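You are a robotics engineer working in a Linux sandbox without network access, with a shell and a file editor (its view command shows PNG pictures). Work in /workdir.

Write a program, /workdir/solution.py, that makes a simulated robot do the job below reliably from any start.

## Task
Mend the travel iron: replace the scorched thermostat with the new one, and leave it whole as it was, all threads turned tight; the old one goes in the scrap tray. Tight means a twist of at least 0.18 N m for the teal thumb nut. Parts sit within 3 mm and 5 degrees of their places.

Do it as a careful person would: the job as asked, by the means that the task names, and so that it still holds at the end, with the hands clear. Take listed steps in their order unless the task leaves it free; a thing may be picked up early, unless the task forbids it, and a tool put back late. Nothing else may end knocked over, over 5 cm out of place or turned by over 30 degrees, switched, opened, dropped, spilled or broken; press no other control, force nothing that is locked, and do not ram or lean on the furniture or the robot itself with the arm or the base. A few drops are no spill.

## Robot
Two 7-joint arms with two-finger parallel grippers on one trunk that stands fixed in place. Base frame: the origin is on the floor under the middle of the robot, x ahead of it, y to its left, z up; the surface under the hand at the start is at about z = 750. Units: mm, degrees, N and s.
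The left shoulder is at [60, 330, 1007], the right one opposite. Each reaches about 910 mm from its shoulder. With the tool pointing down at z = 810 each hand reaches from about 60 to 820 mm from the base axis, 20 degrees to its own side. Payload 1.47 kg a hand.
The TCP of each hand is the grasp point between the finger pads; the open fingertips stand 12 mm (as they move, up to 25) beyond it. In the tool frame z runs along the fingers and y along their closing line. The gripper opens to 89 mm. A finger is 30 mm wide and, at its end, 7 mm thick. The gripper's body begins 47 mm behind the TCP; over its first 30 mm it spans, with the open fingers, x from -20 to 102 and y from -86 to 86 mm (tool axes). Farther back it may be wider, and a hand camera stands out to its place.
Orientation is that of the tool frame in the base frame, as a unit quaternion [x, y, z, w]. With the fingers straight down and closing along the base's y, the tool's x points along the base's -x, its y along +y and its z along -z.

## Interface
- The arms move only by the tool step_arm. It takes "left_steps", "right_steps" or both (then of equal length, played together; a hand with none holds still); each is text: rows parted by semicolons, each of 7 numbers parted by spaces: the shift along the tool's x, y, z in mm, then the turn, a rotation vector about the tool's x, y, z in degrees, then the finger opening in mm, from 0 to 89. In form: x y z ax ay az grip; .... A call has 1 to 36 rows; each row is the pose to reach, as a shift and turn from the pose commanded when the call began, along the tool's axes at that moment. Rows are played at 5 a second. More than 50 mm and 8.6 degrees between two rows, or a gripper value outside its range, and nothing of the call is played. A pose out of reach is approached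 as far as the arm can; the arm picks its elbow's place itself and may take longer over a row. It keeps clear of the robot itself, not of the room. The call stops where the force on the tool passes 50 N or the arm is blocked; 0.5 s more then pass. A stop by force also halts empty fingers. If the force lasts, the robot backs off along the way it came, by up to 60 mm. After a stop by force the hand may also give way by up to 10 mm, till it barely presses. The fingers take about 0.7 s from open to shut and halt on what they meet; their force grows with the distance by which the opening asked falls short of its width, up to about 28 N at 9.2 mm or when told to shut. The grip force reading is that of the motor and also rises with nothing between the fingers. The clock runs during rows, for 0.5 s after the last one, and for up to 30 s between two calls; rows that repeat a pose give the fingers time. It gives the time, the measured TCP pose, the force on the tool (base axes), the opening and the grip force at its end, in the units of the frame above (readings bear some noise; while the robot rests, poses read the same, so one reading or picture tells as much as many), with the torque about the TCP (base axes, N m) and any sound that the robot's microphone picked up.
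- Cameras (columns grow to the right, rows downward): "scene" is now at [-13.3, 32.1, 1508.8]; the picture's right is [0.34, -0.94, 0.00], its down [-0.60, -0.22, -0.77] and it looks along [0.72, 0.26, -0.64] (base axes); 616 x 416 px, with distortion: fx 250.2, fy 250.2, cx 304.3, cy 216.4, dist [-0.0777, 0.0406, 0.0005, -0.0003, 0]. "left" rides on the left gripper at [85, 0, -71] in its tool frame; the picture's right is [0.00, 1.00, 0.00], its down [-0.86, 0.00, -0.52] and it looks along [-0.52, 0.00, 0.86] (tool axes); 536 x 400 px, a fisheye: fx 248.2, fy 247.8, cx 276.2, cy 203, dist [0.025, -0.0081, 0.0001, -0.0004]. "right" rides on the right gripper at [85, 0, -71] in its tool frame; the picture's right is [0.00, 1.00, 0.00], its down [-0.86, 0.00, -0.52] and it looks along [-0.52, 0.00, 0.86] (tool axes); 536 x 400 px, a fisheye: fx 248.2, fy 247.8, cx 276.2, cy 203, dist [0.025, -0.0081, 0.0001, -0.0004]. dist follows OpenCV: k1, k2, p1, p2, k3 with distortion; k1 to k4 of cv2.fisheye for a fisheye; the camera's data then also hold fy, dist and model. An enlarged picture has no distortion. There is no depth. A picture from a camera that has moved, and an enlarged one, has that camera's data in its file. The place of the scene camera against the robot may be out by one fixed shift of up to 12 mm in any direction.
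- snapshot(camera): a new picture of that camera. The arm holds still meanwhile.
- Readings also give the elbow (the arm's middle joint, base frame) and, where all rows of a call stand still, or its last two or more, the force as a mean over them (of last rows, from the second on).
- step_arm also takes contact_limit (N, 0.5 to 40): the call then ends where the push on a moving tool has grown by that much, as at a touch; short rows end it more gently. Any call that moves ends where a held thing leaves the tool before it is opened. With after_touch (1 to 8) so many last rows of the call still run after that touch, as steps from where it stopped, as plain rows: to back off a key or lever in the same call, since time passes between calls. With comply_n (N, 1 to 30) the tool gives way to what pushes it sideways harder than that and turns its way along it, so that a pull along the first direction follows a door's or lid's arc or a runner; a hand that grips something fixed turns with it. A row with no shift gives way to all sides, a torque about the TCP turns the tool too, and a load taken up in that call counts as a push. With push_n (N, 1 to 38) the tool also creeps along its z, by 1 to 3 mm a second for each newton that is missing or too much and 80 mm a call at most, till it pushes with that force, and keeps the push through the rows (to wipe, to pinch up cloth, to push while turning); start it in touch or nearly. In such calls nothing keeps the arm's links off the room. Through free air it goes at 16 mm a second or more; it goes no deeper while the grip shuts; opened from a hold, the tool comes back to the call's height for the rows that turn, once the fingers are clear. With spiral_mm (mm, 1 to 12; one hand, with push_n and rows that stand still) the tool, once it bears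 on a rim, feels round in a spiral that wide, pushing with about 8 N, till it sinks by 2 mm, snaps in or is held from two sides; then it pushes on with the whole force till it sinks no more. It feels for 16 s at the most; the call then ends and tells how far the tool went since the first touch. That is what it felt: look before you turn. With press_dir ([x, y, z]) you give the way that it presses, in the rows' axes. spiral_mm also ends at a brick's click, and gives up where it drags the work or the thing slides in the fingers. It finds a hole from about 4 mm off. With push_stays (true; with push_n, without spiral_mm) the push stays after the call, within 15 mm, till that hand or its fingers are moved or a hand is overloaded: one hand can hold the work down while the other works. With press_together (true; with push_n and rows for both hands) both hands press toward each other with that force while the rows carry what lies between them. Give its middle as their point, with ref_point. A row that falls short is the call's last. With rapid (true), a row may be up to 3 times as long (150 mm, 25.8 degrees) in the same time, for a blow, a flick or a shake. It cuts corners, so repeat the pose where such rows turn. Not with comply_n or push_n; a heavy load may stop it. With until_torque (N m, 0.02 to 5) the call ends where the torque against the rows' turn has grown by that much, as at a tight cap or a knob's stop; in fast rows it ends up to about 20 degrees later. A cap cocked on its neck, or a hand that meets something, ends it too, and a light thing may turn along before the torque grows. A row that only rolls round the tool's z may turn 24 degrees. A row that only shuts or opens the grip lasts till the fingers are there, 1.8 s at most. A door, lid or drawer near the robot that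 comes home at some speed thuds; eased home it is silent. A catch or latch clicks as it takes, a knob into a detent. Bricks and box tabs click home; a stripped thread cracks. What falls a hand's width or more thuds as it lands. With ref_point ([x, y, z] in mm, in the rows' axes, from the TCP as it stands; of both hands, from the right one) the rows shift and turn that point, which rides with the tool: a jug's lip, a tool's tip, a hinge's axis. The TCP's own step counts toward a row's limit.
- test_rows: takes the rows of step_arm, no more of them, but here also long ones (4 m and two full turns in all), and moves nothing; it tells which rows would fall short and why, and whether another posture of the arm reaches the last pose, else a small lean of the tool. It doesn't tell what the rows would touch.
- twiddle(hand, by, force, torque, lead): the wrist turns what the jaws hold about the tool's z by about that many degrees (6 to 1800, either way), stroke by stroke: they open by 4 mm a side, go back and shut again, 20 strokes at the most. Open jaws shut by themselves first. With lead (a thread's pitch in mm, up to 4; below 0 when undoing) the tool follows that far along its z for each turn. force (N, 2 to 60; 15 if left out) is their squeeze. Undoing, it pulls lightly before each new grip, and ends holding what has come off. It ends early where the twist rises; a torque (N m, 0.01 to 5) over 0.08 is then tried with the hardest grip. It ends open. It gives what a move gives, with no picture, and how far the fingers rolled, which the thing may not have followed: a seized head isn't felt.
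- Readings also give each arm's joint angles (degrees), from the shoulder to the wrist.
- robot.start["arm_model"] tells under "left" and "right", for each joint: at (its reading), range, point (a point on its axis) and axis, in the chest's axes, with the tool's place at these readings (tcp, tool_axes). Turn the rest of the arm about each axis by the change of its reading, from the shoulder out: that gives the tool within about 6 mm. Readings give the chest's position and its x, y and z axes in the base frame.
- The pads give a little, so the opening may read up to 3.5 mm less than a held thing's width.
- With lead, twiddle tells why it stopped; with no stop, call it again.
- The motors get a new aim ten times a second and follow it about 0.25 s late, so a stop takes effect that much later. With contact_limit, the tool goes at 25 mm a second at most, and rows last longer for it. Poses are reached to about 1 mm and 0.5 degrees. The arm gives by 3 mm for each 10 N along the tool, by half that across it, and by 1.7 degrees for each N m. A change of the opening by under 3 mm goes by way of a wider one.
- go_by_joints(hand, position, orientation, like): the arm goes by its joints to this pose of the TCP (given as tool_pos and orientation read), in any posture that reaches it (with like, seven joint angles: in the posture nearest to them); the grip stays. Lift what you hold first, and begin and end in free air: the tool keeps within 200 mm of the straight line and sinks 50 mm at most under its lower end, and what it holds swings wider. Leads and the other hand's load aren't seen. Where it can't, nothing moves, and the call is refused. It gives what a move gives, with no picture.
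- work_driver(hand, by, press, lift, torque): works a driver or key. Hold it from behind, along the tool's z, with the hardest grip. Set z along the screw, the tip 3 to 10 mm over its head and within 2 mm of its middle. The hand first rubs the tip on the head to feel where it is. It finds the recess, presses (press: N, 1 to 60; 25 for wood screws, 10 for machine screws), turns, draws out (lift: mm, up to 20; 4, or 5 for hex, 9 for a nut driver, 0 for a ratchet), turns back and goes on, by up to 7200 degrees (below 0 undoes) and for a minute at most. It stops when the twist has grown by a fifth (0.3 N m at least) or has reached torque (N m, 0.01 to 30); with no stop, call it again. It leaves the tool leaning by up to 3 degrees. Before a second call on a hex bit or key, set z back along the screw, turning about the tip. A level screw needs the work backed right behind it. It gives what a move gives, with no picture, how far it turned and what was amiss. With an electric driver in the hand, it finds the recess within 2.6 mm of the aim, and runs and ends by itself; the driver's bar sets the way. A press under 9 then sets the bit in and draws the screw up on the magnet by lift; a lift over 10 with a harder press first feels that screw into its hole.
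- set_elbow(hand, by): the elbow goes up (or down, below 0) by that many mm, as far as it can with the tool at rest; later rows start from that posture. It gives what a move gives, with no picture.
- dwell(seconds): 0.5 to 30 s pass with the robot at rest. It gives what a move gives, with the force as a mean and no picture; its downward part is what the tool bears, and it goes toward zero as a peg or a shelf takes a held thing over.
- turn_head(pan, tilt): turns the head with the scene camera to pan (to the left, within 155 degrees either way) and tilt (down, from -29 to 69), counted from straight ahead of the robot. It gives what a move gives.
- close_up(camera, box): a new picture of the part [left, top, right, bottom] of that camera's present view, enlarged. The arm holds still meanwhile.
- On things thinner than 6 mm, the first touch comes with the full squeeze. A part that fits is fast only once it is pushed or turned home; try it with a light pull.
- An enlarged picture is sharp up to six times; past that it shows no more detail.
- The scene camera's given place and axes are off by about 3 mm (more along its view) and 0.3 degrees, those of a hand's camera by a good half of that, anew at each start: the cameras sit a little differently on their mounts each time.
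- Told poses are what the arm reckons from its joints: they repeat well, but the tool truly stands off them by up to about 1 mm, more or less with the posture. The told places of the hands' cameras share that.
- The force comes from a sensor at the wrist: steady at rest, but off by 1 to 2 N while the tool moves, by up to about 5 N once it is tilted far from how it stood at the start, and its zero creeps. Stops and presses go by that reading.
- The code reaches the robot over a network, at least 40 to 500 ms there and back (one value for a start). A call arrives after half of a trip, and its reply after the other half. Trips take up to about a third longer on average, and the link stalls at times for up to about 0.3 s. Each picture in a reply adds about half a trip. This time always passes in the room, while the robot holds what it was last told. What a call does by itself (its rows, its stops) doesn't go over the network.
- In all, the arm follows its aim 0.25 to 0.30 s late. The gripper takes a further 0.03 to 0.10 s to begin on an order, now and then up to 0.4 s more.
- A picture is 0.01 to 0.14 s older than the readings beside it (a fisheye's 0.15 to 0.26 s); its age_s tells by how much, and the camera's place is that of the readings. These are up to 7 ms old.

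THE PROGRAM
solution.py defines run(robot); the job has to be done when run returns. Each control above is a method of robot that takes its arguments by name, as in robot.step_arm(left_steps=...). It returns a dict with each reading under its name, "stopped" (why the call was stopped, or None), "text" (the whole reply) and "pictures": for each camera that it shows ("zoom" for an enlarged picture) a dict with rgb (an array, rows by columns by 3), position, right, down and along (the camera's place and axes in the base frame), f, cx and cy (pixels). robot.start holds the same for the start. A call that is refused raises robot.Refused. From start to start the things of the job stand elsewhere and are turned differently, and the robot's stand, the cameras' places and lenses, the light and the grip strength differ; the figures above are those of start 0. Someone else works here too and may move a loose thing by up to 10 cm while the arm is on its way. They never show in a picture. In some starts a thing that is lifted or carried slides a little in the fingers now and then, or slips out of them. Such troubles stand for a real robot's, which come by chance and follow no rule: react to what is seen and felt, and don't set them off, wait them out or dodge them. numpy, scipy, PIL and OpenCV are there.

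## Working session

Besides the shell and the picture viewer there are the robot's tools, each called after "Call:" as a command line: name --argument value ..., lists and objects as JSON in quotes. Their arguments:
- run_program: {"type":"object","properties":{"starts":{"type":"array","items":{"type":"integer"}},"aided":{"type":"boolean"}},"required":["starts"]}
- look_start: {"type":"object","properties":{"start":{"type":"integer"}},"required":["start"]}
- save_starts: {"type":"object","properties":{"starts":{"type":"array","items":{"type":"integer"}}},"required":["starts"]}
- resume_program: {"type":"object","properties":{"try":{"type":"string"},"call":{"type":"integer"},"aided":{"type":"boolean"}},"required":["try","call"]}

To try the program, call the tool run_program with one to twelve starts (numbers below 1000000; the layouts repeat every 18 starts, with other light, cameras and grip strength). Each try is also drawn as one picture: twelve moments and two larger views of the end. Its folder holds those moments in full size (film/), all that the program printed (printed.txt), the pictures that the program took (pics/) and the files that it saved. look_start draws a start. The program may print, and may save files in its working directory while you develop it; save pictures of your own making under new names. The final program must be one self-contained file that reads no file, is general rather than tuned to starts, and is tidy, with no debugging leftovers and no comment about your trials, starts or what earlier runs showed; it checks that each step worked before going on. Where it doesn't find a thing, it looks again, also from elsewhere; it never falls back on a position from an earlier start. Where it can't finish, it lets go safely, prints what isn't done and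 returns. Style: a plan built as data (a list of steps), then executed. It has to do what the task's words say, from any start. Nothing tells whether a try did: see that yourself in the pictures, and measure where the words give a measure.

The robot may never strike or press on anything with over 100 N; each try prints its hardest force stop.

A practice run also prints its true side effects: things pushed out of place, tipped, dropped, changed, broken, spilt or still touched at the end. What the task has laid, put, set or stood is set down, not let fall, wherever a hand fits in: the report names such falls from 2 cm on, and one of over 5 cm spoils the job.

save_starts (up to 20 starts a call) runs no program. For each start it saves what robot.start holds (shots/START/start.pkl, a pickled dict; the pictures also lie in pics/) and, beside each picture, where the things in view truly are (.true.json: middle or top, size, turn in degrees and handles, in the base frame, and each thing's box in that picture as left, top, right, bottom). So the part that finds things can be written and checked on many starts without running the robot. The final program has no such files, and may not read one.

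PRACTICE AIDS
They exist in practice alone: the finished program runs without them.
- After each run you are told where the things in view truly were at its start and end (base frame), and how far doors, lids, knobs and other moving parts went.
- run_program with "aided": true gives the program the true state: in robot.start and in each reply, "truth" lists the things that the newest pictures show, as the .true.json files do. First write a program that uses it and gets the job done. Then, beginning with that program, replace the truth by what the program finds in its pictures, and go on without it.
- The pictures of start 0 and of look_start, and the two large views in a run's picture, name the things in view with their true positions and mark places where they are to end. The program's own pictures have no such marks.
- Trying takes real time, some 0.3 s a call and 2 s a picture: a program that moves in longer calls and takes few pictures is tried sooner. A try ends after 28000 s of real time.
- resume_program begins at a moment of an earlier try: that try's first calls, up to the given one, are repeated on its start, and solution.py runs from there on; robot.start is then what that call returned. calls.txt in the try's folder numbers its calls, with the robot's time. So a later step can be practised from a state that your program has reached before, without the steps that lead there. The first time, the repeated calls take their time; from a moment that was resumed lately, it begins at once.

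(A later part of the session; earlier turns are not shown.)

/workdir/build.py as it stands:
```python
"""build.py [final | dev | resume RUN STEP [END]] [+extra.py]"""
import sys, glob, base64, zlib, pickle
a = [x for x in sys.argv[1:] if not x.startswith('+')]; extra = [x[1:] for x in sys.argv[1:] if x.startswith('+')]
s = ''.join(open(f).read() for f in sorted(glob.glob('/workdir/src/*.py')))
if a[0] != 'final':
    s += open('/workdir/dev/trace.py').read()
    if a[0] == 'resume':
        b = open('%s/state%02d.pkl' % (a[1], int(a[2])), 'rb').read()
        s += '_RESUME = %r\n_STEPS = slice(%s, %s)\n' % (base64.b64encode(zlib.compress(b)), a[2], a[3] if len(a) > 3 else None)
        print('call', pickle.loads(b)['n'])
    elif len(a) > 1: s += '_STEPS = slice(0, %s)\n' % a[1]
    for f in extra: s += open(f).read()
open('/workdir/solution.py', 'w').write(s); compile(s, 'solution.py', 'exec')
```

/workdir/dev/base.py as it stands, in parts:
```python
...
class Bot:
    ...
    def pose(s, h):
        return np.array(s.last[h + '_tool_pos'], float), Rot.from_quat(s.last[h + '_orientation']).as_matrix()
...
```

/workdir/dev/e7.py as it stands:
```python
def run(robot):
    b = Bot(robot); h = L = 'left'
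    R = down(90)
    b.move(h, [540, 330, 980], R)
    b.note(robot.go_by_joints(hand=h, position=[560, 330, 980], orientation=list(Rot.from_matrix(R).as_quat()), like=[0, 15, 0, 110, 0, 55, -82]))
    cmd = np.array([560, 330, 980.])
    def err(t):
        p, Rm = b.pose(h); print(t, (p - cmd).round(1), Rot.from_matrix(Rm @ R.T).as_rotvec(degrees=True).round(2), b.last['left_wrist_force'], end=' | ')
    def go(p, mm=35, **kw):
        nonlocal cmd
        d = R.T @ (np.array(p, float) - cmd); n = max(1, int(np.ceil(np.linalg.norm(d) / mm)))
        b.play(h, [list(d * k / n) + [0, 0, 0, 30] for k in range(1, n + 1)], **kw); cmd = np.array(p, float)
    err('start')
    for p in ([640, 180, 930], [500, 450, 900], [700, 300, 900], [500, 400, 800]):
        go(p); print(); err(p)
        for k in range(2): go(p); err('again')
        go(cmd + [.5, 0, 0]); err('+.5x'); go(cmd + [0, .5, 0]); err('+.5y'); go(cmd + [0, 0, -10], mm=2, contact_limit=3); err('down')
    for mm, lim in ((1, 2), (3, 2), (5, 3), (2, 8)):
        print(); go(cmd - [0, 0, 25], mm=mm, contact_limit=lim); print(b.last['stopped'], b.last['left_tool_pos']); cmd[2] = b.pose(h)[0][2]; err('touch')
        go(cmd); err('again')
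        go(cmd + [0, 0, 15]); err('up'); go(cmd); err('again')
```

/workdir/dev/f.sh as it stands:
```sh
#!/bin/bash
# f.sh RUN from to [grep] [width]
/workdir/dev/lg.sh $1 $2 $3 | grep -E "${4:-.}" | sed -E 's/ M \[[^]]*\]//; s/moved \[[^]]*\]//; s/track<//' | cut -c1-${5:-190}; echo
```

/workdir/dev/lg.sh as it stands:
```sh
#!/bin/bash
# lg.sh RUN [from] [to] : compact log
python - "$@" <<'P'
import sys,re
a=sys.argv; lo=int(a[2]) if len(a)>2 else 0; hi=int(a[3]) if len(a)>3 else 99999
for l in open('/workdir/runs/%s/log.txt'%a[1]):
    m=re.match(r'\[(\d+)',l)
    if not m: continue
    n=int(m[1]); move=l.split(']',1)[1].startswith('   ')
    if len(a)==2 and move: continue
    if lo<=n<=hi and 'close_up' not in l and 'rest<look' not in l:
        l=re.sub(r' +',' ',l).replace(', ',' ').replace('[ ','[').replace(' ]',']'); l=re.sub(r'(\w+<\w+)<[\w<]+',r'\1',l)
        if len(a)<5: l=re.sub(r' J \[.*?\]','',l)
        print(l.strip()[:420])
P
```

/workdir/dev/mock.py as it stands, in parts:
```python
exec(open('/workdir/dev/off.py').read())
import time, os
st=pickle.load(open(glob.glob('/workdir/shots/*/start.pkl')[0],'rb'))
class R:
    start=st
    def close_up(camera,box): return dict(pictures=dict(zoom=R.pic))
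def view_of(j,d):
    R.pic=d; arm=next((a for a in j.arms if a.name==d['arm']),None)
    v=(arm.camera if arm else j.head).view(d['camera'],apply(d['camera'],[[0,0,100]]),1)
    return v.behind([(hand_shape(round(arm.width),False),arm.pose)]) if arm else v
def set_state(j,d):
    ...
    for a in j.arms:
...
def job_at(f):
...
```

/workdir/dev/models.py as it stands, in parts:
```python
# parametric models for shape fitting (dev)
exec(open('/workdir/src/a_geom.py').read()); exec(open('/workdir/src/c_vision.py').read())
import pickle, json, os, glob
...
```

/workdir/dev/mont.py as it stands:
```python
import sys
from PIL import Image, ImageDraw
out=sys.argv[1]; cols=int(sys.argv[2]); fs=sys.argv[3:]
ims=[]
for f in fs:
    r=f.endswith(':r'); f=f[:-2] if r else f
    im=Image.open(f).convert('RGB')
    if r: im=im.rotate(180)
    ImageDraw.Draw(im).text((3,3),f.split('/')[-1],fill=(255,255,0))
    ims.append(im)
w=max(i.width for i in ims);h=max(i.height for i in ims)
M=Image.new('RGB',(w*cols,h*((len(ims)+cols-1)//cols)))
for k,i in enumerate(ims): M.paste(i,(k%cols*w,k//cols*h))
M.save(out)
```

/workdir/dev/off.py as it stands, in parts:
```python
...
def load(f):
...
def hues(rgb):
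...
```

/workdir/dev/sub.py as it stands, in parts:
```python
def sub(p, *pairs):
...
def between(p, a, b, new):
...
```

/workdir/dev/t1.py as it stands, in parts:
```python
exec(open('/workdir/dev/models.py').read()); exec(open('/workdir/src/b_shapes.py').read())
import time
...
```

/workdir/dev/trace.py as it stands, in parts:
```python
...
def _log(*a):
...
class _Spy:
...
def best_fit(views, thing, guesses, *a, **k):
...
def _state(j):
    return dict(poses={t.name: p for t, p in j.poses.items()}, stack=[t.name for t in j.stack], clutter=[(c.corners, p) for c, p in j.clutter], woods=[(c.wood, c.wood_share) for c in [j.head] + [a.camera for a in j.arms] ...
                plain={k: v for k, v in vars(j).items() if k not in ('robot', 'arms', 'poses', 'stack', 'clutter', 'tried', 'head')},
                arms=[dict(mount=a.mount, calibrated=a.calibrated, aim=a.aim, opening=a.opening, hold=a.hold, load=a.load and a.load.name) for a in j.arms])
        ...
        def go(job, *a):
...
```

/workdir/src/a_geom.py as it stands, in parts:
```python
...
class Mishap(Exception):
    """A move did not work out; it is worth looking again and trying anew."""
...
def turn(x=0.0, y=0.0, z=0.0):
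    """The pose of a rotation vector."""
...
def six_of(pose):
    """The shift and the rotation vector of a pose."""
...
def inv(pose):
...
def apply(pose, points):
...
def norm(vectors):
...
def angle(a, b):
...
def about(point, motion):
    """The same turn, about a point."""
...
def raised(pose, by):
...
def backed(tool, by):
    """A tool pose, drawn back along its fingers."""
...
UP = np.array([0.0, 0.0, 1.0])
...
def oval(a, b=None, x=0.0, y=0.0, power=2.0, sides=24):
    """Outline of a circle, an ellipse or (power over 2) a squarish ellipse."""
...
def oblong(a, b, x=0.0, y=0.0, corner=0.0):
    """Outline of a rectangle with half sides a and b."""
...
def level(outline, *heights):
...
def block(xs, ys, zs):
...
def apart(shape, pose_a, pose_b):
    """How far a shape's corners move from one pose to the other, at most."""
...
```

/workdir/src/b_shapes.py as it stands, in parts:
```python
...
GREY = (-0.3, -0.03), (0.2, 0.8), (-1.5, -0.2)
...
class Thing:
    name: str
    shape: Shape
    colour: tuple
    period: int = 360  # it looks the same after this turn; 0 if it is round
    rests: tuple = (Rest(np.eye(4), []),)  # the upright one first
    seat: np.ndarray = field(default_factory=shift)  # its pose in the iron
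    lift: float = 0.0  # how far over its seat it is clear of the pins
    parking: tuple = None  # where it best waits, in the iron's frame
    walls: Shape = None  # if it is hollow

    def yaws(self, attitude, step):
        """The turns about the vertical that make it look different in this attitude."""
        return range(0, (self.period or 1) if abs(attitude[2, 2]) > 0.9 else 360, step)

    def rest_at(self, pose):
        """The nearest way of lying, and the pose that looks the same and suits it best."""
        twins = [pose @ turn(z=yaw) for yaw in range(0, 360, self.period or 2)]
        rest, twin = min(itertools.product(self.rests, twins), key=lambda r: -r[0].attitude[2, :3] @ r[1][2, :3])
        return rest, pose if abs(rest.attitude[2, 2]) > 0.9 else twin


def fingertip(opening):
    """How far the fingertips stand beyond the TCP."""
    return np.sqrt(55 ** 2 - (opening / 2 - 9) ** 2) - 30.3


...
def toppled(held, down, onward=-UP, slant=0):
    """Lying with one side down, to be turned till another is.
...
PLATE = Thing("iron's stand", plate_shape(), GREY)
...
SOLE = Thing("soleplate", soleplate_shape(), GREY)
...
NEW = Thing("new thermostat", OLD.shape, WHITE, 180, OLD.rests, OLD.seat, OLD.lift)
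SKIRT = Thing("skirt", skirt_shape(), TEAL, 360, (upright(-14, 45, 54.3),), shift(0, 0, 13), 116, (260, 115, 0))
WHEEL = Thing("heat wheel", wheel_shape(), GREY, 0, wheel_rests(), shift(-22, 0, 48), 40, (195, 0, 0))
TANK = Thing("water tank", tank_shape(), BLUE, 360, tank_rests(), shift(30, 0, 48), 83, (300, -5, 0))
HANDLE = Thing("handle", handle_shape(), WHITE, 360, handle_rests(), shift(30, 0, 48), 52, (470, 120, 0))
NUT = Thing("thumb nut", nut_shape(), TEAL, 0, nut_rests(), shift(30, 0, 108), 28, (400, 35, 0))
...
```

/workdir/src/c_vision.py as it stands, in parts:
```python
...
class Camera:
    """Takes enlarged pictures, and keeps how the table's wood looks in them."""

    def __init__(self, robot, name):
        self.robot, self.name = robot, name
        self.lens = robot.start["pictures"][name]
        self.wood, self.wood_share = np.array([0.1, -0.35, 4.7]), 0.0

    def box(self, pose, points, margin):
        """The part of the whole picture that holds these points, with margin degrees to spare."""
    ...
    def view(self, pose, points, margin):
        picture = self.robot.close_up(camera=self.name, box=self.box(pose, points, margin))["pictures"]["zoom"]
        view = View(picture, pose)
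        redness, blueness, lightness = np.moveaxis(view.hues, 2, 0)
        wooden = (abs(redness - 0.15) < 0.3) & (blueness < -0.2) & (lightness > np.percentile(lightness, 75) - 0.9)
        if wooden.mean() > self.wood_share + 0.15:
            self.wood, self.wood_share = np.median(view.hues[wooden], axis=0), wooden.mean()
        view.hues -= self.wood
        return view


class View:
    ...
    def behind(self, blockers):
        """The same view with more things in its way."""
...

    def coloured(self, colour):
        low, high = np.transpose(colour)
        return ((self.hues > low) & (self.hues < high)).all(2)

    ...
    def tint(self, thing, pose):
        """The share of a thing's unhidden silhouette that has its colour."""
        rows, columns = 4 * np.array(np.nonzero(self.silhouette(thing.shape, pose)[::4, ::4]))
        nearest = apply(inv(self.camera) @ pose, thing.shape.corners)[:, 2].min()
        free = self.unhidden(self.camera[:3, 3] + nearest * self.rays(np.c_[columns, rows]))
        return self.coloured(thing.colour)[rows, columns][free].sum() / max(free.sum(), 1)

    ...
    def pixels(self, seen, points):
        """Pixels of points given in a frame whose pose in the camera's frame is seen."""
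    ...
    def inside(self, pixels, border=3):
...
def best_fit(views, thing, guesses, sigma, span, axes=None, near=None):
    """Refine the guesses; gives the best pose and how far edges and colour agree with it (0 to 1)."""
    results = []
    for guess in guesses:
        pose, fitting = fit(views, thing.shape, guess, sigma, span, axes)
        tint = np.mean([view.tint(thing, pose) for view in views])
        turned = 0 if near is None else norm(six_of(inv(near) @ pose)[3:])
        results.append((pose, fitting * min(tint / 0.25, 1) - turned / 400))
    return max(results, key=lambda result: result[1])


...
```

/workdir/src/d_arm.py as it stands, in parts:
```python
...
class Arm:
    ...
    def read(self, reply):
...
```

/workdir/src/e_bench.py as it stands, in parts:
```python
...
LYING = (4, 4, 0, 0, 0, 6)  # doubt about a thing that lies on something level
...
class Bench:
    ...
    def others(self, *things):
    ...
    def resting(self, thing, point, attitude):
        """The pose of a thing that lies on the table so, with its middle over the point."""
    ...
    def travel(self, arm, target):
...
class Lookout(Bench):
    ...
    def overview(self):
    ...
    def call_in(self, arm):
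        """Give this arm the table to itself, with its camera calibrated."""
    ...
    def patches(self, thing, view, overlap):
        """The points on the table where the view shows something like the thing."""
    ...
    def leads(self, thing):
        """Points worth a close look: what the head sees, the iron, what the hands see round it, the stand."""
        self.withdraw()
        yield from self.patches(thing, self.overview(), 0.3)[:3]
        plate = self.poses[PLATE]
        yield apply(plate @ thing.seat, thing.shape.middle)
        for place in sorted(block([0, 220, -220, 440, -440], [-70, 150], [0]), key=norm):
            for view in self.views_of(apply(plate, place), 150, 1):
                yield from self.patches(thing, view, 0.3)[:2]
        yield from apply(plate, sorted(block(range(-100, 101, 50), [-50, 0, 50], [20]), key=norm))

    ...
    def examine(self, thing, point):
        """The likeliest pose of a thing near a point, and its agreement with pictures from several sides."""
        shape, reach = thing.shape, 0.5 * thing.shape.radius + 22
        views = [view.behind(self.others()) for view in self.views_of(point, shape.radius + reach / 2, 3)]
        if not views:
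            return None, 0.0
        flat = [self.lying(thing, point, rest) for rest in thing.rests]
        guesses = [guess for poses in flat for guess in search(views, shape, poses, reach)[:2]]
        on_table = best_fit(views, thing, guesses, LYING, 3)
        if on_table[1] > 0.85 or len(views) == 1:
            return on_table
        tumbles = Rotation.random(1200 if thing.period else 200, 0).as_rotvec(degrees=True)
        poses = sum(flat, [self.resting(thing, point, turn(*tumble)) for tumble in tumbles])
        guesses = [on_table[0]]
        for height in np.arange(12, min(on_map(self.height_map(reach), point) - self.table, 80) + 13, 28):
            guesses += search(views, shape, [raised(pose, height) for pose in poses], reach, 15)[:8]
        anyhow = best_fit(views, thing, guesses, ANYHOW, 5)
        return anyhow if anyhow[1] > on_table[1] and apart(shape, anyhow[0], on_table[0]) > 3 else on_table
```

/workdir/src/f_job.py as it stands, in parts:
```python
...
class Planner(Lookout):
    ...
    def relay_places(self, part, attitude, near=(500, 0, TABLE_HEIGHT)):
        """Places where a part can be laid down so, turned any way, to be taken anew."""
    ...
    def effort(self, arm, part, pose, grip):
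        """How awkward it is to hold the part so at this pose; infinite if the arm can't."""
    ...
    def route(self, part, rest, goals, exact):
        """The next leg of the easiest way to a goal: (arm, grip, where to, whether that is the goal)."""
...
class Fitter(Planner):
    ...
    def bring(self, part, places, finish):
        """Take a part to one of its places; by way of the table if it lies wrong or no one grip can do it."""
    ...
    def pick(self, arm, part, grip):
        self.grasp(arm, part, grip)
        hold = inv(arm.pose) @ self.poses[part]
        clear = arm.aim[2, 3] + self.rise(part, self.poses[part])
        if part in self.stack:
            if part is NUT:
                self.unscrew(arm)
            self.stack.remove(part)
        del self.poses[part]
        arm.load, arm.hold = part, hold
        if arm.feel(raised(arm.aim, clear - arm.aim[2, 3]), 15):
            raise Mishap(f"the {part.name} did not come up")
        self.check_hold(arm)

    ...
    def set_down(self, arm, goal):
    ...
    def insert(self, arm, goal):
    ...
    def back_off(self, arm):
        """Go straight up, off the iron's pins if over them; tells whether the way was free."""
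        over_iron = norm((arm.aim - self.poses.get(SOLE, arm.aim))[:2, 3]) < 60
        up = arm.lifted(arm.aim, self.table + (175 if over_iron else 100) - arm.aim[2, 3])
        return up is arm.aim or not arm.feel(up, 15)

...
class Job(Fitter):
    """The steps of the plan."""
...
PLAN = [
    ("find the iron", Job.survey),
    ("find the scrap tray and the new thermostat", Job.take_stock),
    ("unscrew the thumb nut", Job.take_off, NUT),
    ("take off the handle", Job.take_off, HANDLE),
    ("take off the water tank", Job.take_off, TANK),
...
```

```bash
cd /workdir && dev/f.sh 015_start1 387 760 'EXAMINE|MISHAP|ROUTE|LOWER|refresh wheel|measure_iron iron' 200; cat > /tmp/t2.py <<'EOF'
exec(open('/workdir/dev/mock.py').read())
j,d=job_at('/workdir/runs/015_start1/v0337.pkl')
v=view_of(j,d); im=d['rgb'].copy(); m=v.coloured(GREY)
print(j.head.wood,d['wood'],j.patches(WHEEL,v,.3))
u=v.pixels(inv(v.camera),[741,389,757]).astype(int); print(u, v.hues[u[1],u[0]], v.size)
im2=im.copy(); im2[m]=(255,0,255)
cv2.imwrite('/tmp/a.png',np.hstack([im,im2])[...,::-1])
EOF
python /tmp/t2.py
```

```text
[401 737] EXAMINE heat wheel [570.76 698.1 756.66] q 0.07 [579.27 711.83 767.76 -119.36 15.55 119.36] cpu 6.1
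[415 763] EXAMINE heat wheel [723.33 444.92 756.66] q 0.86 [729.91 462.18 749.66 0. 0. 89.79] cpu 0.6
[421 774] FIT measure_iron iron q 0.89 tint 1.00 n 1/1 mid [742.63 203.23 813.16] yaw 90.2 tilt 0.0  ERR [-0.37 -0.77 0.16] yaw -90.0 tilt 0
[421 774] MISHAP ('no hand can take the heat wheel to its place',)
[450 808] EXAMINE heat wheel [571.37 697.8 756.66] q 0.04 [566.66 722.53 754.12 11.98 -3.11 83.62] cpu 7.0
[466 838] EXAMINE heat wheel [726.51 445.94 756.66] q 0.07 [732.94 458.47 771.98 65.15 60.94 -67.31] cpu 5.1
[480 863] EXAMINE heat wheel [741.92 389.94 756.66] q 0.96 [740.91 387.9 765.15 159.46 -82.36 2.45] cpu 3.2
[486 876] FIT measure_iron iron q 0.88 tint 1.00 n 1/1 mid [742.76 203.71 813.16] yaw 90.3 tilt 0.0  ERR [-0.24 -0.29 0.16] yaw -90.0 tilt 0
[486 876] MISHAP ('no hand can take the heat wheel to its place',)
[514 909] EXAMINE heat wheel [571.37 697.8 756.66] q 0.02 [566.67 722.31 753.5 9.86 -1.56 84.75] cpu 6.4
[528 935] EXAMINE heat wheel [741.65 390.16 756.66] q 0.96 [741.01 388.06 765.26 150.15 -98.04 1.97] cpu 3.1
[534 947] FIT measure_iron iron q 0.89 tint 1.00 n 1/1 mid [742.97 203.56 813.16] yaw 90.3 tilt 0.0  ERR [-0.03 -0.44 0.16] yaw -90.0 tilt 0
[534 947] MISHAP ('no hand can take the heat wheel to its place',)
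[562 979] EXAMINE heat wheel [570.44 698.11 756.66] q 0.08 [567.42 713.45 770.33 4.41 79.62 -9.41] cpu 6.3
[578 1007] EXAMINE heat wheel [741.76 389.83 756.66] q 0.94 [740.89 388. 765.28 -155.81 89.01 0.11] cpu 3.1
[584 1019] FIT measure_iron iron q 0.87 tint 1.00 n 1/1 mid [742.76 203.4 813.16] yaw 90.3 tilt 0.0  ERR [-0.24 -0.6 0.16] yaw -90.0 tilt 0
[584 1019] MISHAP ('no hand can take the heat wheel to its place',)
[612 1052] EXAMINE heat wheel [570.95 698. 756.66] q 0.03 [568.88 711.62 772.24 6.89 85.43 -5.51] cpu 6.7
[626 1078] EXAMINE heat wheel [721.99 444.89 756.66] q 0.57 [729.76 462.49 749.66 -0. -0. 90.02] cpu 5.1
[640 1103] EXAMINE heat wheel [741.31 390.02 756.66] q 0.85 [740.65 387.97 749.66 0. 0. 87.56] cpu 0.7
[646 1114] FIT measure_iron iron q 0.89 tint 1.00 n 1/1 mid [742.69 203.17 813.16] yaw 90.3 tilt 0.0  ERR [-0.31 -0.83 0.16] yaw -90.0 tilt 0
[646 1114] ROUTE heat wheel left grip [0. 0. 27. 0. 0. 30.] to [742.79 181.22 797.66 0. -0. 60.27] True cpu 0.5
[651 1121] FIT refresh wheel q 0.78 tint 0.20 n 1/1 mid [740.9 388.41 756.66] yaw 87.6 tilt 0.0  ERR [-0.1 -0.59 -0.34] yaw -89.0 tilt 0
[651 1121] FIT refresh wheel q 0.78 tint 0.20 n 2/1 mid [740.9 388.41 756.66] yaw 87.6 tilt 0.0  ERR [-0.1 -0.59 -0.34] yaw -89.0 tilt 0
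[667 1147] LOWER heat wheel True off [0.35 -0.24 0.15 0.1 -0.06 0.19] F [-0.1 0.2 1.1]
[675 1155] FIT measure_iron iron q 0.90 tint 1.00 n 1/1 mid [742.67 203.45 813.16] yaw 90.4 tilt 0.0  ERR [-0.33 -0.55 0.16] yaw -90.0 tilt 0
[677 1156] FIT refresh wheel q 0.27 tint 0.07 n 1/1 mid [742.92 181.76 804.66] yaw 90.4 tilt 0.0  ERR [-0.08 -0.24 -0.34] yaw -117.0 tilt 0
[677 1156] FIT refresh wheel q 0.27 tint 0.07 n 2/1 mid [742.92 181.76 804.66] yaw 90.4 tilt 0.0  ERR [-0.08 -0.24 -0.34] yaw -117.0 tilt 0
[677 1156] MISHAP ('the heat wheel is not where it should be',)
[705 1187] EXAMINE heat wheel [570.38 698.29 756.66] q 0.08 [580.5 713.02 770.59 -126.61 8.58 114.85] cpu 6.4
[719 1213] EXAMINE heat wheel [724.12 445.18 756.66] q 0.06 [735.32 444.63 776.21 -79.39 73.26 65.53] cpu 4.7
[735 1240] EXAMINE heat wheel [743.03 179.21 804.66] q 1.00 [742.78 180.86 813.57 41.26 174.39 -1.83] cpu 6.0
[741 1255] FIT measure_iron iron q 0.89 tint 1.00 n 1/1 mid [742.64 203.14 813.16] yaw 90.4 tilt 0.0  ERR [-0.36 -0.86 0.16] yaw -90.0 tilt 0
[741 1255] MISHAP ('no hand can take the heat wheel to its place',)

[ 0.14 -0.44  4.8 ] [ 0.15 -0.46  4.78] [array([727.53, 446.63, 756.66]), array([571.32, 698.39, 756.66]), array([742.29, 390.23, 756.66])]
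[210  94] [-0.16  0.41 -0.61] [616 417]
```

View /tmp/a.png

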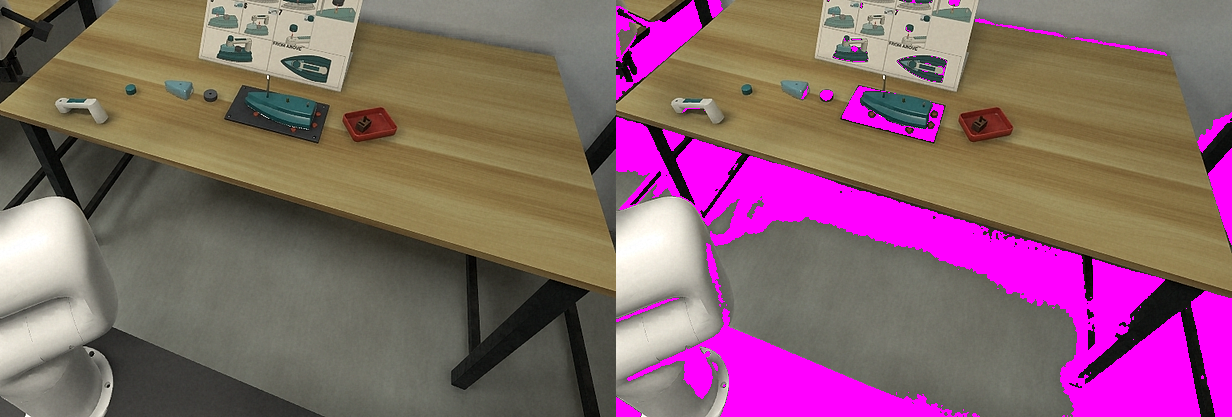

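```bash
cd /workdir && cat > /tmp/t2.py <<'EOF'
exec(open('/workdir/dev/mock.py').read())
for run in ('015_start1','015_start12'):
  last=None
  for f in sorted(glob.glob('/workdir/runs/%s/v*.pkl'%run)):
    d=pickle.load(open(f,'rb')); w=np.r_[d['wood'],d['arms']['left']['wood'],d['arms']['right']['wood']]
    if last is None or (w!=last).any(): print(run,f[-8:-4],w)
    last=w
EOF
python /tmp/t2.py; python dev/mont.py /tmp/a.png 3 runs/015_start1/f0316_wheel.jpg runs/015_start1/f0651_wheel.jpg runs/015_start1/f0677_wheel.jpg runs/015_start1/f0358_wheel.jpg runs/015_start1/f0362_wheel.jpg runs/015_start1/f0366_wheel.jpg
```

```text
015_start1 0005 [ 0.1  -0.35  4.7   0.1  -0.35  4.7   0.1  -0.35  4.7 ]
015_start1 0006 [ 0.14 -0.44  4.8   0.1  -0.35  4.7   0.1  -0.35  4.7 ]
015_start1 0007 [ 0.14 -0.44  4.86  0.1  -0.35  4.7   0.1  -0.35  4.7 ]
015_start1 0021 [ 0.14 -0.44  4.86  0.14 -0.4   4.71  0.1  -0.35  4.7 ]
015_start1 0043 [ 0.15 -0.46  4.78  0.14 -0.4   4.71  0.1  -0.35  4.7 ]
015_start1 0078 [ 0.15 -0.46  4.78  0.17 -0.41  4.46  0.1  -0.35  4.7 ]
015_start12 0005 [ 0.1  -0.35  4.7   0.1  -0.35  4.7   0.1  -0.35  4.7 ]
015_start12 0006 [ 0.1  -0.39  4.65  0.1  -0.35  4.7   0.1  -0.35  4.7 ]
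015_start12 0012 [ 0.1  -0.4   4.69  0.1  -0.35  4.7   0.1  -0.35  4.7 ]
015_start12 0015 [ 0.1  -0.4   4.69  0.1  -0.35  4.71  0.1  -0.35  4.7 ]
015_start12 0037 [ 0.11 -0.4   4.7   0.1  -0.35  4.71  0.1  -0.35  4.7 ]
015_start12 0072 [ 0.11 -0.4   4.7   0.11 -0.36  4.63  0.1  -0.35  4.7 ]
015_start12 0188 [ 0.11 -0.4   4.7   0.11 -0.36  4.63  0.05 -0.32  4.85]
015_start12 0249 [ 0.11 -0.4   4.7   0.11 -0.36  4.63  0.05 -0.31  4.8 ]
```

View /tmp/a.png

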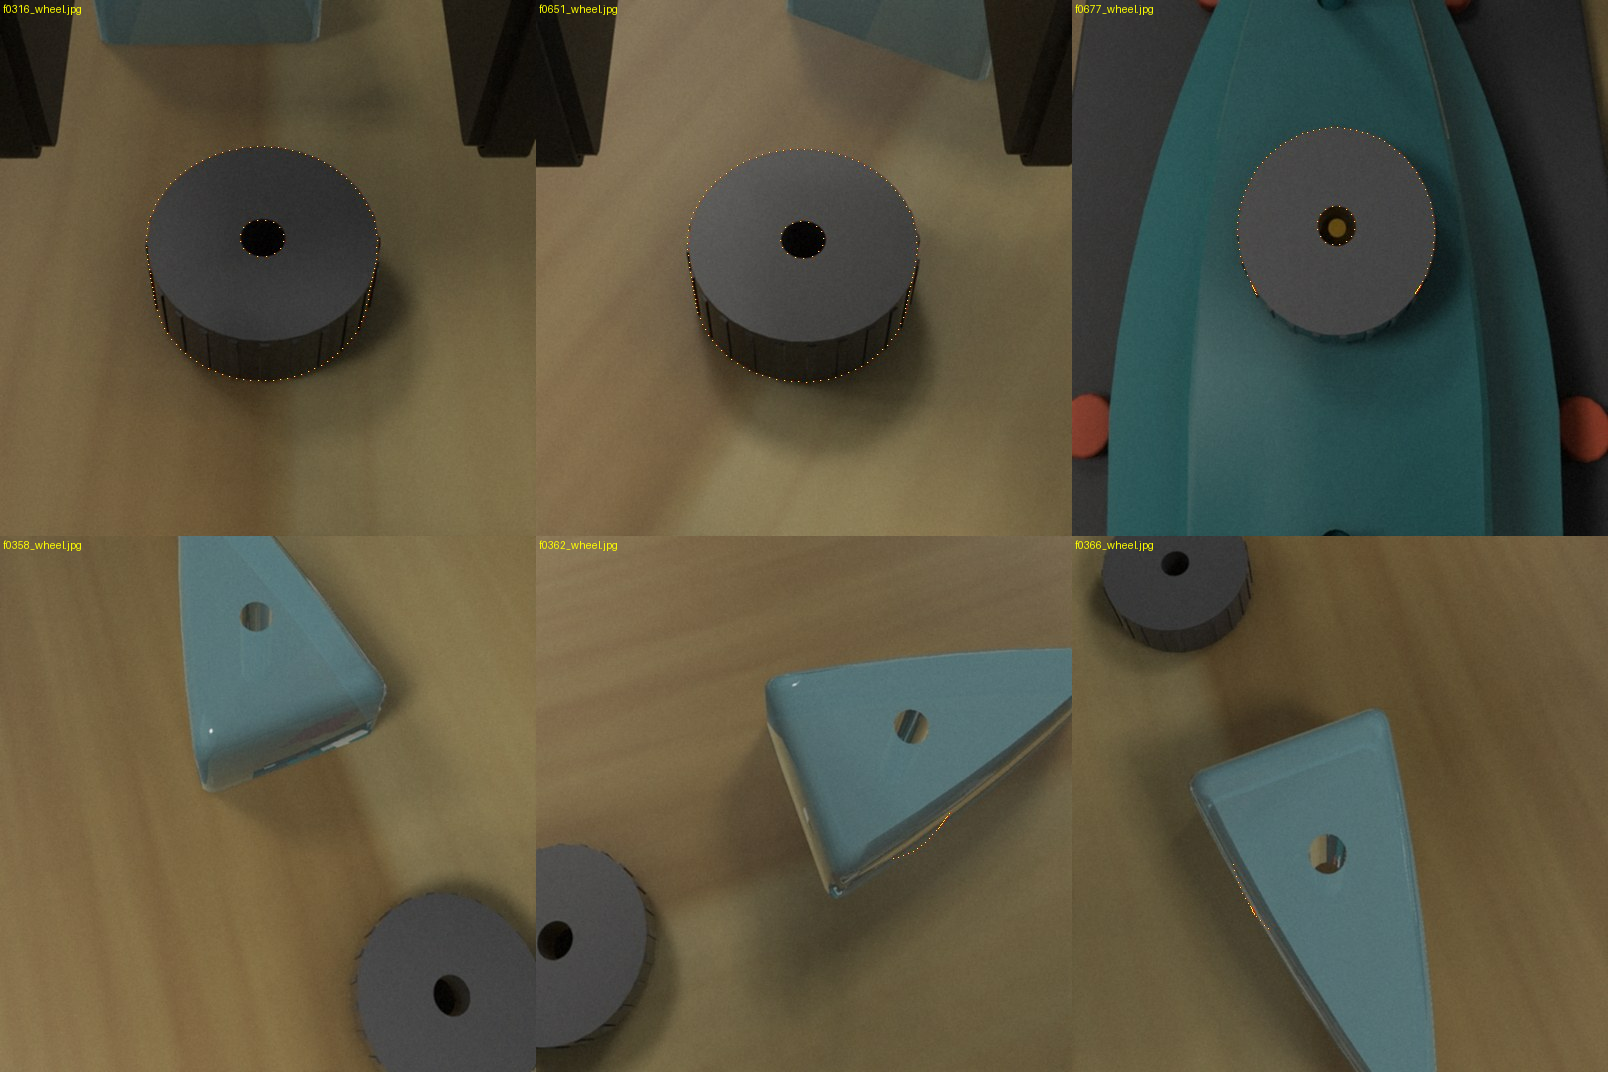

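```bash
cd /workdir && cat > /tmp/p.py <<'EOF'
import sys; sys.path.insert(0,'/workdir/dev')
from sub import *
sub('src/c_vision.py',
('''        self.wood, self.wood_share = np.array([0.1, -0.35, 4.7]), 0.0''','''        self.wood, self.wood_seen = np.array([0.1, -0.35, 4.7]), 0.0'''),
('''        if wooden.mean() > self.wood_share + 0.15:
            self.wood, self.wood_share = np.median(view.hues[wooden], axis=0), wooden.mean()
''','''        if wooden.sum() / view.f ** 2 > 1.2 * self.wood_seen:
            self.wood, self.wood_seen = np.median(view.hues[wooden], axis=0), wooden.sum() / view.f ** 2
'''),
('keeps how the table\'s wood looks in them."""','keeps how the table\'s wood looks in the widest of them."""'),
('''    def coloured(self, colour):
        low, high = np.transpose(colour)
        return ((self.hues > low) & (self.hues < high)).all(2)''','''    def coloured(self, colour, leeway=0.0):
        low, high = np.transpose(colour)
        return ((self.hues > low - leeway) & (self.hues < high + leeway)).all(2)'''),
('''        """The share of a thing's unhidden silhouette that has its colour."""''','''        """The share of a thing's unhidden silhouette that has about its colour; less if it is mostly hidden."""'''),
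('''        return self.coloured(thing.colour)[rows, columns][free].sum() / max(free.sum(), 1)''',
'''        alike = self.coloured(thing.colour, (0.05, 0.0, 0.5))[rows, columns]
        return alike[free].sum() / max(free.sum(), len(free) / 2, 1)'''))
between('src/b_shapes.py','    def rest_at(','def fingertip','''    def rest_at(self, pose):
        """The nearest way of lying, and the pose that looks the same and suits it best."""
        flips = [about(self.shape.middle, turn(x=by)) for by in (0, 180 * self.reversible)]
        twins = [pose @ flip @ turn(z=yaw) for flip in flips for yaw in range(0, 360, self.period or 2)]
        return max(itertools.product(self.rests, twins), key=lambda r: round(r[0].attitude[2, :3] @ r[1][2, :3], 6))


''')
sub('src/b_shapes.py',("    walls: Shape = None  # if it is hollow\n","    walls: Shape = None  # if it is hollow\n    reversible: bool = False  # it is the same upside down\n"),
("40, (195, 0, 0))","40, (195, 0, 0), reversible=True)"))
sub('src/e_bench.py',('''        yield from self.patches(thing, self.overview(), 0.3)[:3]
        plate = self.poses[PLATE]
        yield apply(plate @ thing.seat, thing.shape.middle)
''','''        overview, plate = self.overview(), self.poses[PLATE]
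        yield from self.patches(thing, overview, 0)[:3]
        yield apply(plate @ thing.seat, thing.shape.middle)
        yield from self.patches(thing, overview, 0.3)[:4]
'''),
('''        return anyhow if anyhow[1] > on_table[1] and apart(shape, anyhow[0], on_table[0]) > 3 else on_table''',
'''        return anyhow if anyhow[1] > on_table[1] + 0.05 else on_table'''),
('''        on_table = best_fit(views, thing, guesses, LYING, 3)
        if on_table[1] > 0.85 or len(views) == 1:
            return on_table
''','''        seat = self.poses[SOLE] @ thing.seat
        if norm((apply(seat, shape.middle) - point)[:2]) < reach:
            guesses.append(seat)
        on_table = best_fit(views, thing, guesses, LYING, 3)
        if on_table[1] > 0.85 or len(views) == 1:
            return on_table
'''))
s=open('/workdir/src/e_bench.py').read().replace('on_table','plainly'); open('/workdir/src/e_bench.py','w').write(s)
sub('src/f_job.py',("clear - arm.aim[2, 3]), 15):","clear - arm.aim[2, 3]), 15) and arm.width > 10:"),("(175 if over_iron else 100)","(175 if over_iron else 130)"))
s=open('/workdir/dev/trace.py').read().replace('wood_share','wood_seen'); open('/workdir/dev/trace.py','w').write(s)
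EOF
python /tmp/p.py; cat > dev/tints.py <<'EOF'
exec(open('/workdir/dev/mock.py').read())
import multiprocessing as mp
def one(run):
    j=Job(R); out=[]; fs=sorted(glob.glob(run+'/v*.pkl')); ds=[load(f) for f in fs]
    for d,nx in zip(ds,ds[1:]):
        set_state(j,d); v=view_of(j,d); arm=next((a for a in j.arms if a.name==d['arm']),None)
        if arm and arm.load and 'check_hold' in d['who']:
            h=nx['arms'][arm.name]['hold']
            if arm.width>10 and h is not None and norm(six_of(inv(h)@arm.hold))<40: out.append((arm.load.name,'held',v.behind(j.others()).tint(arm.load,arm.pose@h),run[-7:],d['n']))
            continue
        for t,p in j.poses.items():
            if t in (PLATE,SOLE) or t in j.stack[:-1] or t.name not in nx['poses'] or np.allclose(nx['poses'][t.name],p) : continue
            p=nx['poses'][t.name]
            if not v.inside(v.pixels(inv(v.camera)@p,t.shape.middle),60): continue
            w=v.behind(j.others(t)+([(arm.load.shape,arm.pose@arm.hold)] if arm and arm.load else []))
            out.append((t.name,'hand' if arm else 'head',w.tint(t,p),run[-7:],d['n']))
    return out
g=collections.defaultdict(list)
with mp.Pool(6) as P:
    for o in P.map(one,sum([glob.glob('/workdir/runs/%s_*'%r) for r in sys.argv[1:]],[])):
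        for n,k,t,r,i in o: g[n,k].append((round(float(t),2),r,i))
for k in sorted(g): v=sorted(g[k]); print(k,len(v),v[:3],'med',v[len(v)//2][0])
EOF
nproc; time OMP_NUM_THREADS=1 python dev/tints.py 013 015
```

```text
2
('handle', 'hand') 31 [(0.74, 'start13', 617), (0.74, 'start16', 459), (0.75, '_start2', 429)] med 0.75
('handle', 'head') 25 [(0.85, 'start12', 295), (0.85, 'start12', 366), (0.85, 'start12', 433)] med 0.87
('handle', 'held') 51 [(0.71, 'start12', 389), (0.72, '_start1', 87), (0.72, 'start10', 358)] med 0.74
('heat wheel', 'hand') 34 [(0.81, '_start1', 148), (0.81, '_start1', 152), (0.82, 'start11', 146)] med 0.94
('heat wheel', 'head') 11 [(0.89, 'start13', 358), (0.9, 'start13', 271), (0.9, 'start13', 387)] med 0.91
('heat wheel', 'held') 50 [(0.79, '_start1', 141), (0.85, '_start1', 660), (0.88, '_start1', 145)] med 0.96
('new thermostat', 'hand') 52 [(0.69, 'start10', 247), (0.69, 'start10', 249), (0.69, 'start12', 271)] med 0.95
('new thermostat', 'head') 8 [(0.77, 'start14', 182), (0.78, 'start14', 74), (0.78, 'start14', 101)] med 0.78
('new thermostat', 'held') 28 [(0.48, '_start1', 261), (0.51, 'start11', 224), (0.51, 'start11', 229)] med 0.6
('scorched thermostat', 'hand') 16 [(0.76, 'start11', 205), (0.77, '_start4', 207), (0.83, 'start12', 220)] med 0.93
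('scorched thermostat', 'head') 24 [(0.84, '_start1', 336), (0.86, '_start1', 386), (0.86, '_start1', 500)] med 0.9
('scorched thermostat', 'held') 32 [(0.72, '_start1', 189), (0.74, '_start1', 220), (0.77, '_start1', 194)] med 0.88
('scrap tray', 'hand') 12 [(0.62, 'start13', 186), (0.71, '_start4', 194), (0.72, '_start7', 220)] med 0.93
('scrap tray', 'head') 33 [(0.79, '_start8', 271), (0.79, '_start8', 331), (0.79, '_start8', 396)] med 0.87
('skirt', 'hand') 42 [(0.9, '_start1', 177), (0.92, 'start12', 177), (0.93, '_start4', 176)] med 0.98
('skirt', 'head') 14 [(0.95, 'start13', 272), (0.96, 'start13', 243), (0.96, 'start13', 301)] med 0.97
('skirt', 'held') 50 [(0.82, '_start1', 165), (0.82, '_start1', 294), (0.83, '_start1', 299)] med 0.88
('thumb nut', 'hand') 77 [(0.0, 'start14', 69), (0.0, 'start14', 96), (0.0, 'start14', 123)] med 0.85
('thumb nut', 'head') 22 [(0.78, '_start1', 383), (0.78, '_start1', 432), (0.78, '_start1', 497)] med 0.84
('thumb nut', 'held') 52 [(0.65, 'start15', 54), (0.69, '_start1', 58), (0.7, 'start11', 60)] med 0.83
('water tank', 'hand') 31 [(0.94, '_start1', 127), (0.94, '_start4', 389), (0.94, 'start10', 341)] med 0.97
('water tank', 'head') 24 [(0.87, 'start13', 241), (0.87, 'start13', 270), (0.87, 'start13', 299)] med 0.9
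('water tank', 'held') 50 [(0.98, '_start1', 116), (0.98, '_start1', 120), (0.98, '_start2', 121)] med 0.99
real	0m15.921s
user	0m28.999s
sys	0m1.863s
```

```bash
cd /workdir && sed -i 's|min(tint / 0.25, 1)|min(tint / 0.35, 1)|' src/c_vision.py && python - <<'EOF'
import pickle,glob
d={int(f.split('/')[1]):tuple(pickle.load(open(f,'rb'))['left_tool_pos']) for f in glob.glob('shots/*/start.pkl')}
print(sorted(d.items()))
open('dev/which.py','w').write('''
_STARTS = %r
def _which(robot): return min(_STARTS, key=lambda k: norm(np.subtract(_STARTS[k], robot.start['left_tool_pos'])))
''' % d)
EOF
cat > /tmp/t2.py <<'EOF'
exec(open('/workdir/dev/mock.py').read())
j,d=job_at('/workdir/runs/015_start12/v0249.pkl')
for a in j.arms: a.load=None
print({t.name:p[:3,3].round().tolist() for t,p in j.poses.items()})
for part in (NUT,WHEEL,NEW,TANK,HANDLE):
  keep=j.poses.get(part)
  for k,rest in enumerate(part.rests[1:]):
    res=[]
    for yaw in (0,100,200,290):
      j.poses[part]=j.resting(part,np.array([530,720,750.]) if part is HANDLE else np.array([680,600,750.]),turn(z=yaw)@rest.attitude); hops=''; t=time.process_time()
      try:
        for _ in range(6):
          r=part.rest_at(j.poses[part])[0]
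          if r.onward is None: break
          arm,grip,goal,direct=j.route(part,r,j.relay_places(part,r.onward),False)
          a,b=j.poses[part]@grip.pose,goal@grip.pose
          hops+=' %s%s%.0f>%.0f'%(arm.name[0],'T' if direct else 'r',angle(a[:3,2],-UP),angle(b[:3,2],-UP)); j.poses[part]=goal
      except Mishap as e: hops+=' FAIL'
      res.append(hops+' (%.0fs)'%(time.process_time()-t))
    print(part.name,k+1,'w %.0f'%rest.grips[0].width,' |'.join(res))
  if keep is None: del j.poses[part]
  else: j.poses[part]=keep
EOF
OMP_NUM_THREADS=1 python /tmp/t2.py
```

```text
[(0, (395.9, 238.8, 1080.8)), (1, (403.0, 227.6, 1062.1)), (2, (333.6, 204.5, 1136.5)), (3, (347.8, 179.6, 1117.1)), (4, (332.2, 207.0, 1131.8)), (5, (381.9, 261.4, 1074.3)), (6, (432.2, 166.4, 1074.6)), (7, (390.7, 248.2, 1059.8)), (8, (327.0, 628.2, 1149.7)), (9, (363.8, 145.2, 1102.9)), (10, (381.0, 90.1, 1129.5)), (11, (338.6, 195.2, 1134.7)), (12, (366.8, 138.6, 1122.6)), (13, (422.6, 189.3, 1055.2)), (14, (345.4, 185.2, 1124.3)), (15, (358.4, 157.7, 1142.7)), (16, (424.4, 183.5, 1051.6)), (17, (421.4, 191.5, 1073.5))]
{"iron's stand": [643.0, 102.0, 749.0], 'soleplate': [643.0, 104.0, 749.0], 'scrap tray': [578.0, -188.0, 749.0], 'thumb nut': [610.0, 500.0, 749.0], 'handle': [520.0, 609.0, 724.0], 'water tank': [650.0, 389.0, 749.0], 'heat wheel': [640.0, 300.0, 749.0], 'skirt': [531.0, 361.0, 749.0], 'scorched thermostat': [577.0, -187.0, 753.0]}
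thumb nut 1 w 27  lr0>0 lT25>65 (4s) | lr0>0 lT65>25 (4s) | lT57>33 (0s) | lT25>65 (0s)
thumb nut 2 w 27  lr0>0 lT25>65 lT25>65 (4s) | lT25>65 lT25>65 (1s) | lT57>33 lT25>65 (1s) | lT25>65 lT25>65 (1s)
heat wheel 1 w 33  lr0>0 lT25>65 (4s) | lr0>0 lT65>25 (4s) | lT57>33 (0s) | lT25>65 (0s)
new thermostat 1 w 34  lr0>0 lT65>25 (4s) | lT57>33 (0s) | lT25>65 (0s) | lr0>0 lT25>65 (4s)
new thermostat 2 w 22  lr0>0 lT25>65 (4s) | lT25>65 (0s) | lT57>33 (0s) | lT25>65 (0s)
water tank 1 w 75  lr0>0 lT65>25 (4s) | lT25>65 (1s) | lT25>65 (1s) | lr0>0 lT25>65 (4s)
water tank 2 w 75  lT25>65 (0s) | lr0>0 lT25>65 (4s) | lT25>65 (1s) | lT57>33 (0s)
water tank 3 w 44  lT57>33 (0s) | lT25>65 (0s) | lr0>0 lT25>65 (4s) | lT25>65 (0s)
water tank 4 w 75  lT25>65 rT25>65 (1s) | lr0>0 lT25>65 rT25>65 (4s) | lT25>65 rT25>65 (1s) | lT57>33 rT25>65 (1s)
handle 1 w 28  lT25>66 (0s) | lT33>59 (0s) | lT33>59 (0s) | lr30>30 rT25>66 (1s)
handle 2 w 28  lT25>66 (0s) | lT25>66 (0s) | lT25>66 (0s) | lT57>37 (0s)
handle 3 w 28  lT25>65 rr30>30 lT33>59 (2s) | lr30>30 rT33>57 rr0>0 rT33>59 (3s) | lT25>65 rr30>30 lT33>59 (2s) | lT57>33 rT25>66 (0s)
```

```bash
cd /workdir && cat > dev/topple.py <<'EOF'

_BODY = {NUT: level(oval(13.4), 0, 17.4), WHEEL: level(oval(18, 16.5), 0, 14), NEW: level(oblong(17, 11), 0, 20), TANK: TANK.shape.corners, HANDLE: block([-116, -88.5], [-6.5, 6.5], [5, 40])}
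def _drop(job, part, attitude):
    near = apply(job.poses[SOLE], (280, 90, 0))
    arm, grip, goal, _ = job.route(part, part.rests[0], job.relay_places(part, part.rests[0].attitude, near), True)
    job.call_in(arm); job.pick(arm, part, grip)
    opts = [(job.effort(arm, part, raised(p, h), grip) + h / 10, raised(p, h)) for p in job.relay_places(part, attitude, near) for h in (5, 15, 25, 35, 45, 60)]
    e, place = min(opts, key=lambda o: o[0]); _log('DROP', e, six_of(place))
    job.travel(arm, place @ grip.pose); arm.grip(89); arm.load = None; arm.go(backed(arm.aim, 70), stride=15)
def _turnover(job, part, down, onward):
    rest = toppled(_BODY[part], down, onward)
    for _ in range(3):
        arm, grip, goal, direct = job.route(part, rest, job.relay_places(part, rest.onward, apply(job.poses[SOLE], (280, 90, 0))), False)
        job.call_in(arm); job.pick(arm, part, grip); job.set_down(arm, goal)
        if direct: return
def _scenario(part, *acts):
    done = []
    def step(job, part):
        if not done:
            done.append(1)
            for fn, *a in acts: fn(job, part, *a)
            raise Mishap('TOPPLED')
        job.bring(part, job.parking_places if part.parking else lambda p: job.relay_places(p, np.eye(4)), job.set_down)
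    return ('topple ' + part.name, step, part)
_X, _Y = (1, 0, 0), (0, 1, 0)
_SCEN = {
    2: (2, [_scenario(NEW, (_turnover, -UP, _Y)), _scenario(NEW, (_drop, turn(y=62)))]),
    3: (3, [_scenario(NUT, (_turnover, -UP, _X)), _scenario(NUT, (_turnover, -UP, _X), (_turnover, _X, UP))]),
    4: (4, [_scenario(HANDLE, (_drop, turn(x=55))), _scenario(HANDLE, (_drop, turn(x=-55)))]),
    5: (5, [_scenario(TANK, (_drop, turn(x=58))), _scenario(TANK, (_drop, turn(x=-58)))]),
    6: (6, [_scenario(WHEEL, (_turnover, -UP, _X)), _scenario(TANK, (_turnover, -UP, (-1, 0, 0)))]),
}
_run1 = run
def run(robot):
    k, steps = _SCEN[globals().get('_FORCE') or _which(robot)]
    PLAN[k:] = steps
    _run1(robot)
EOF
python build.py dev +dev/which.py +dev/topple.py
```

```text
(no output)
```

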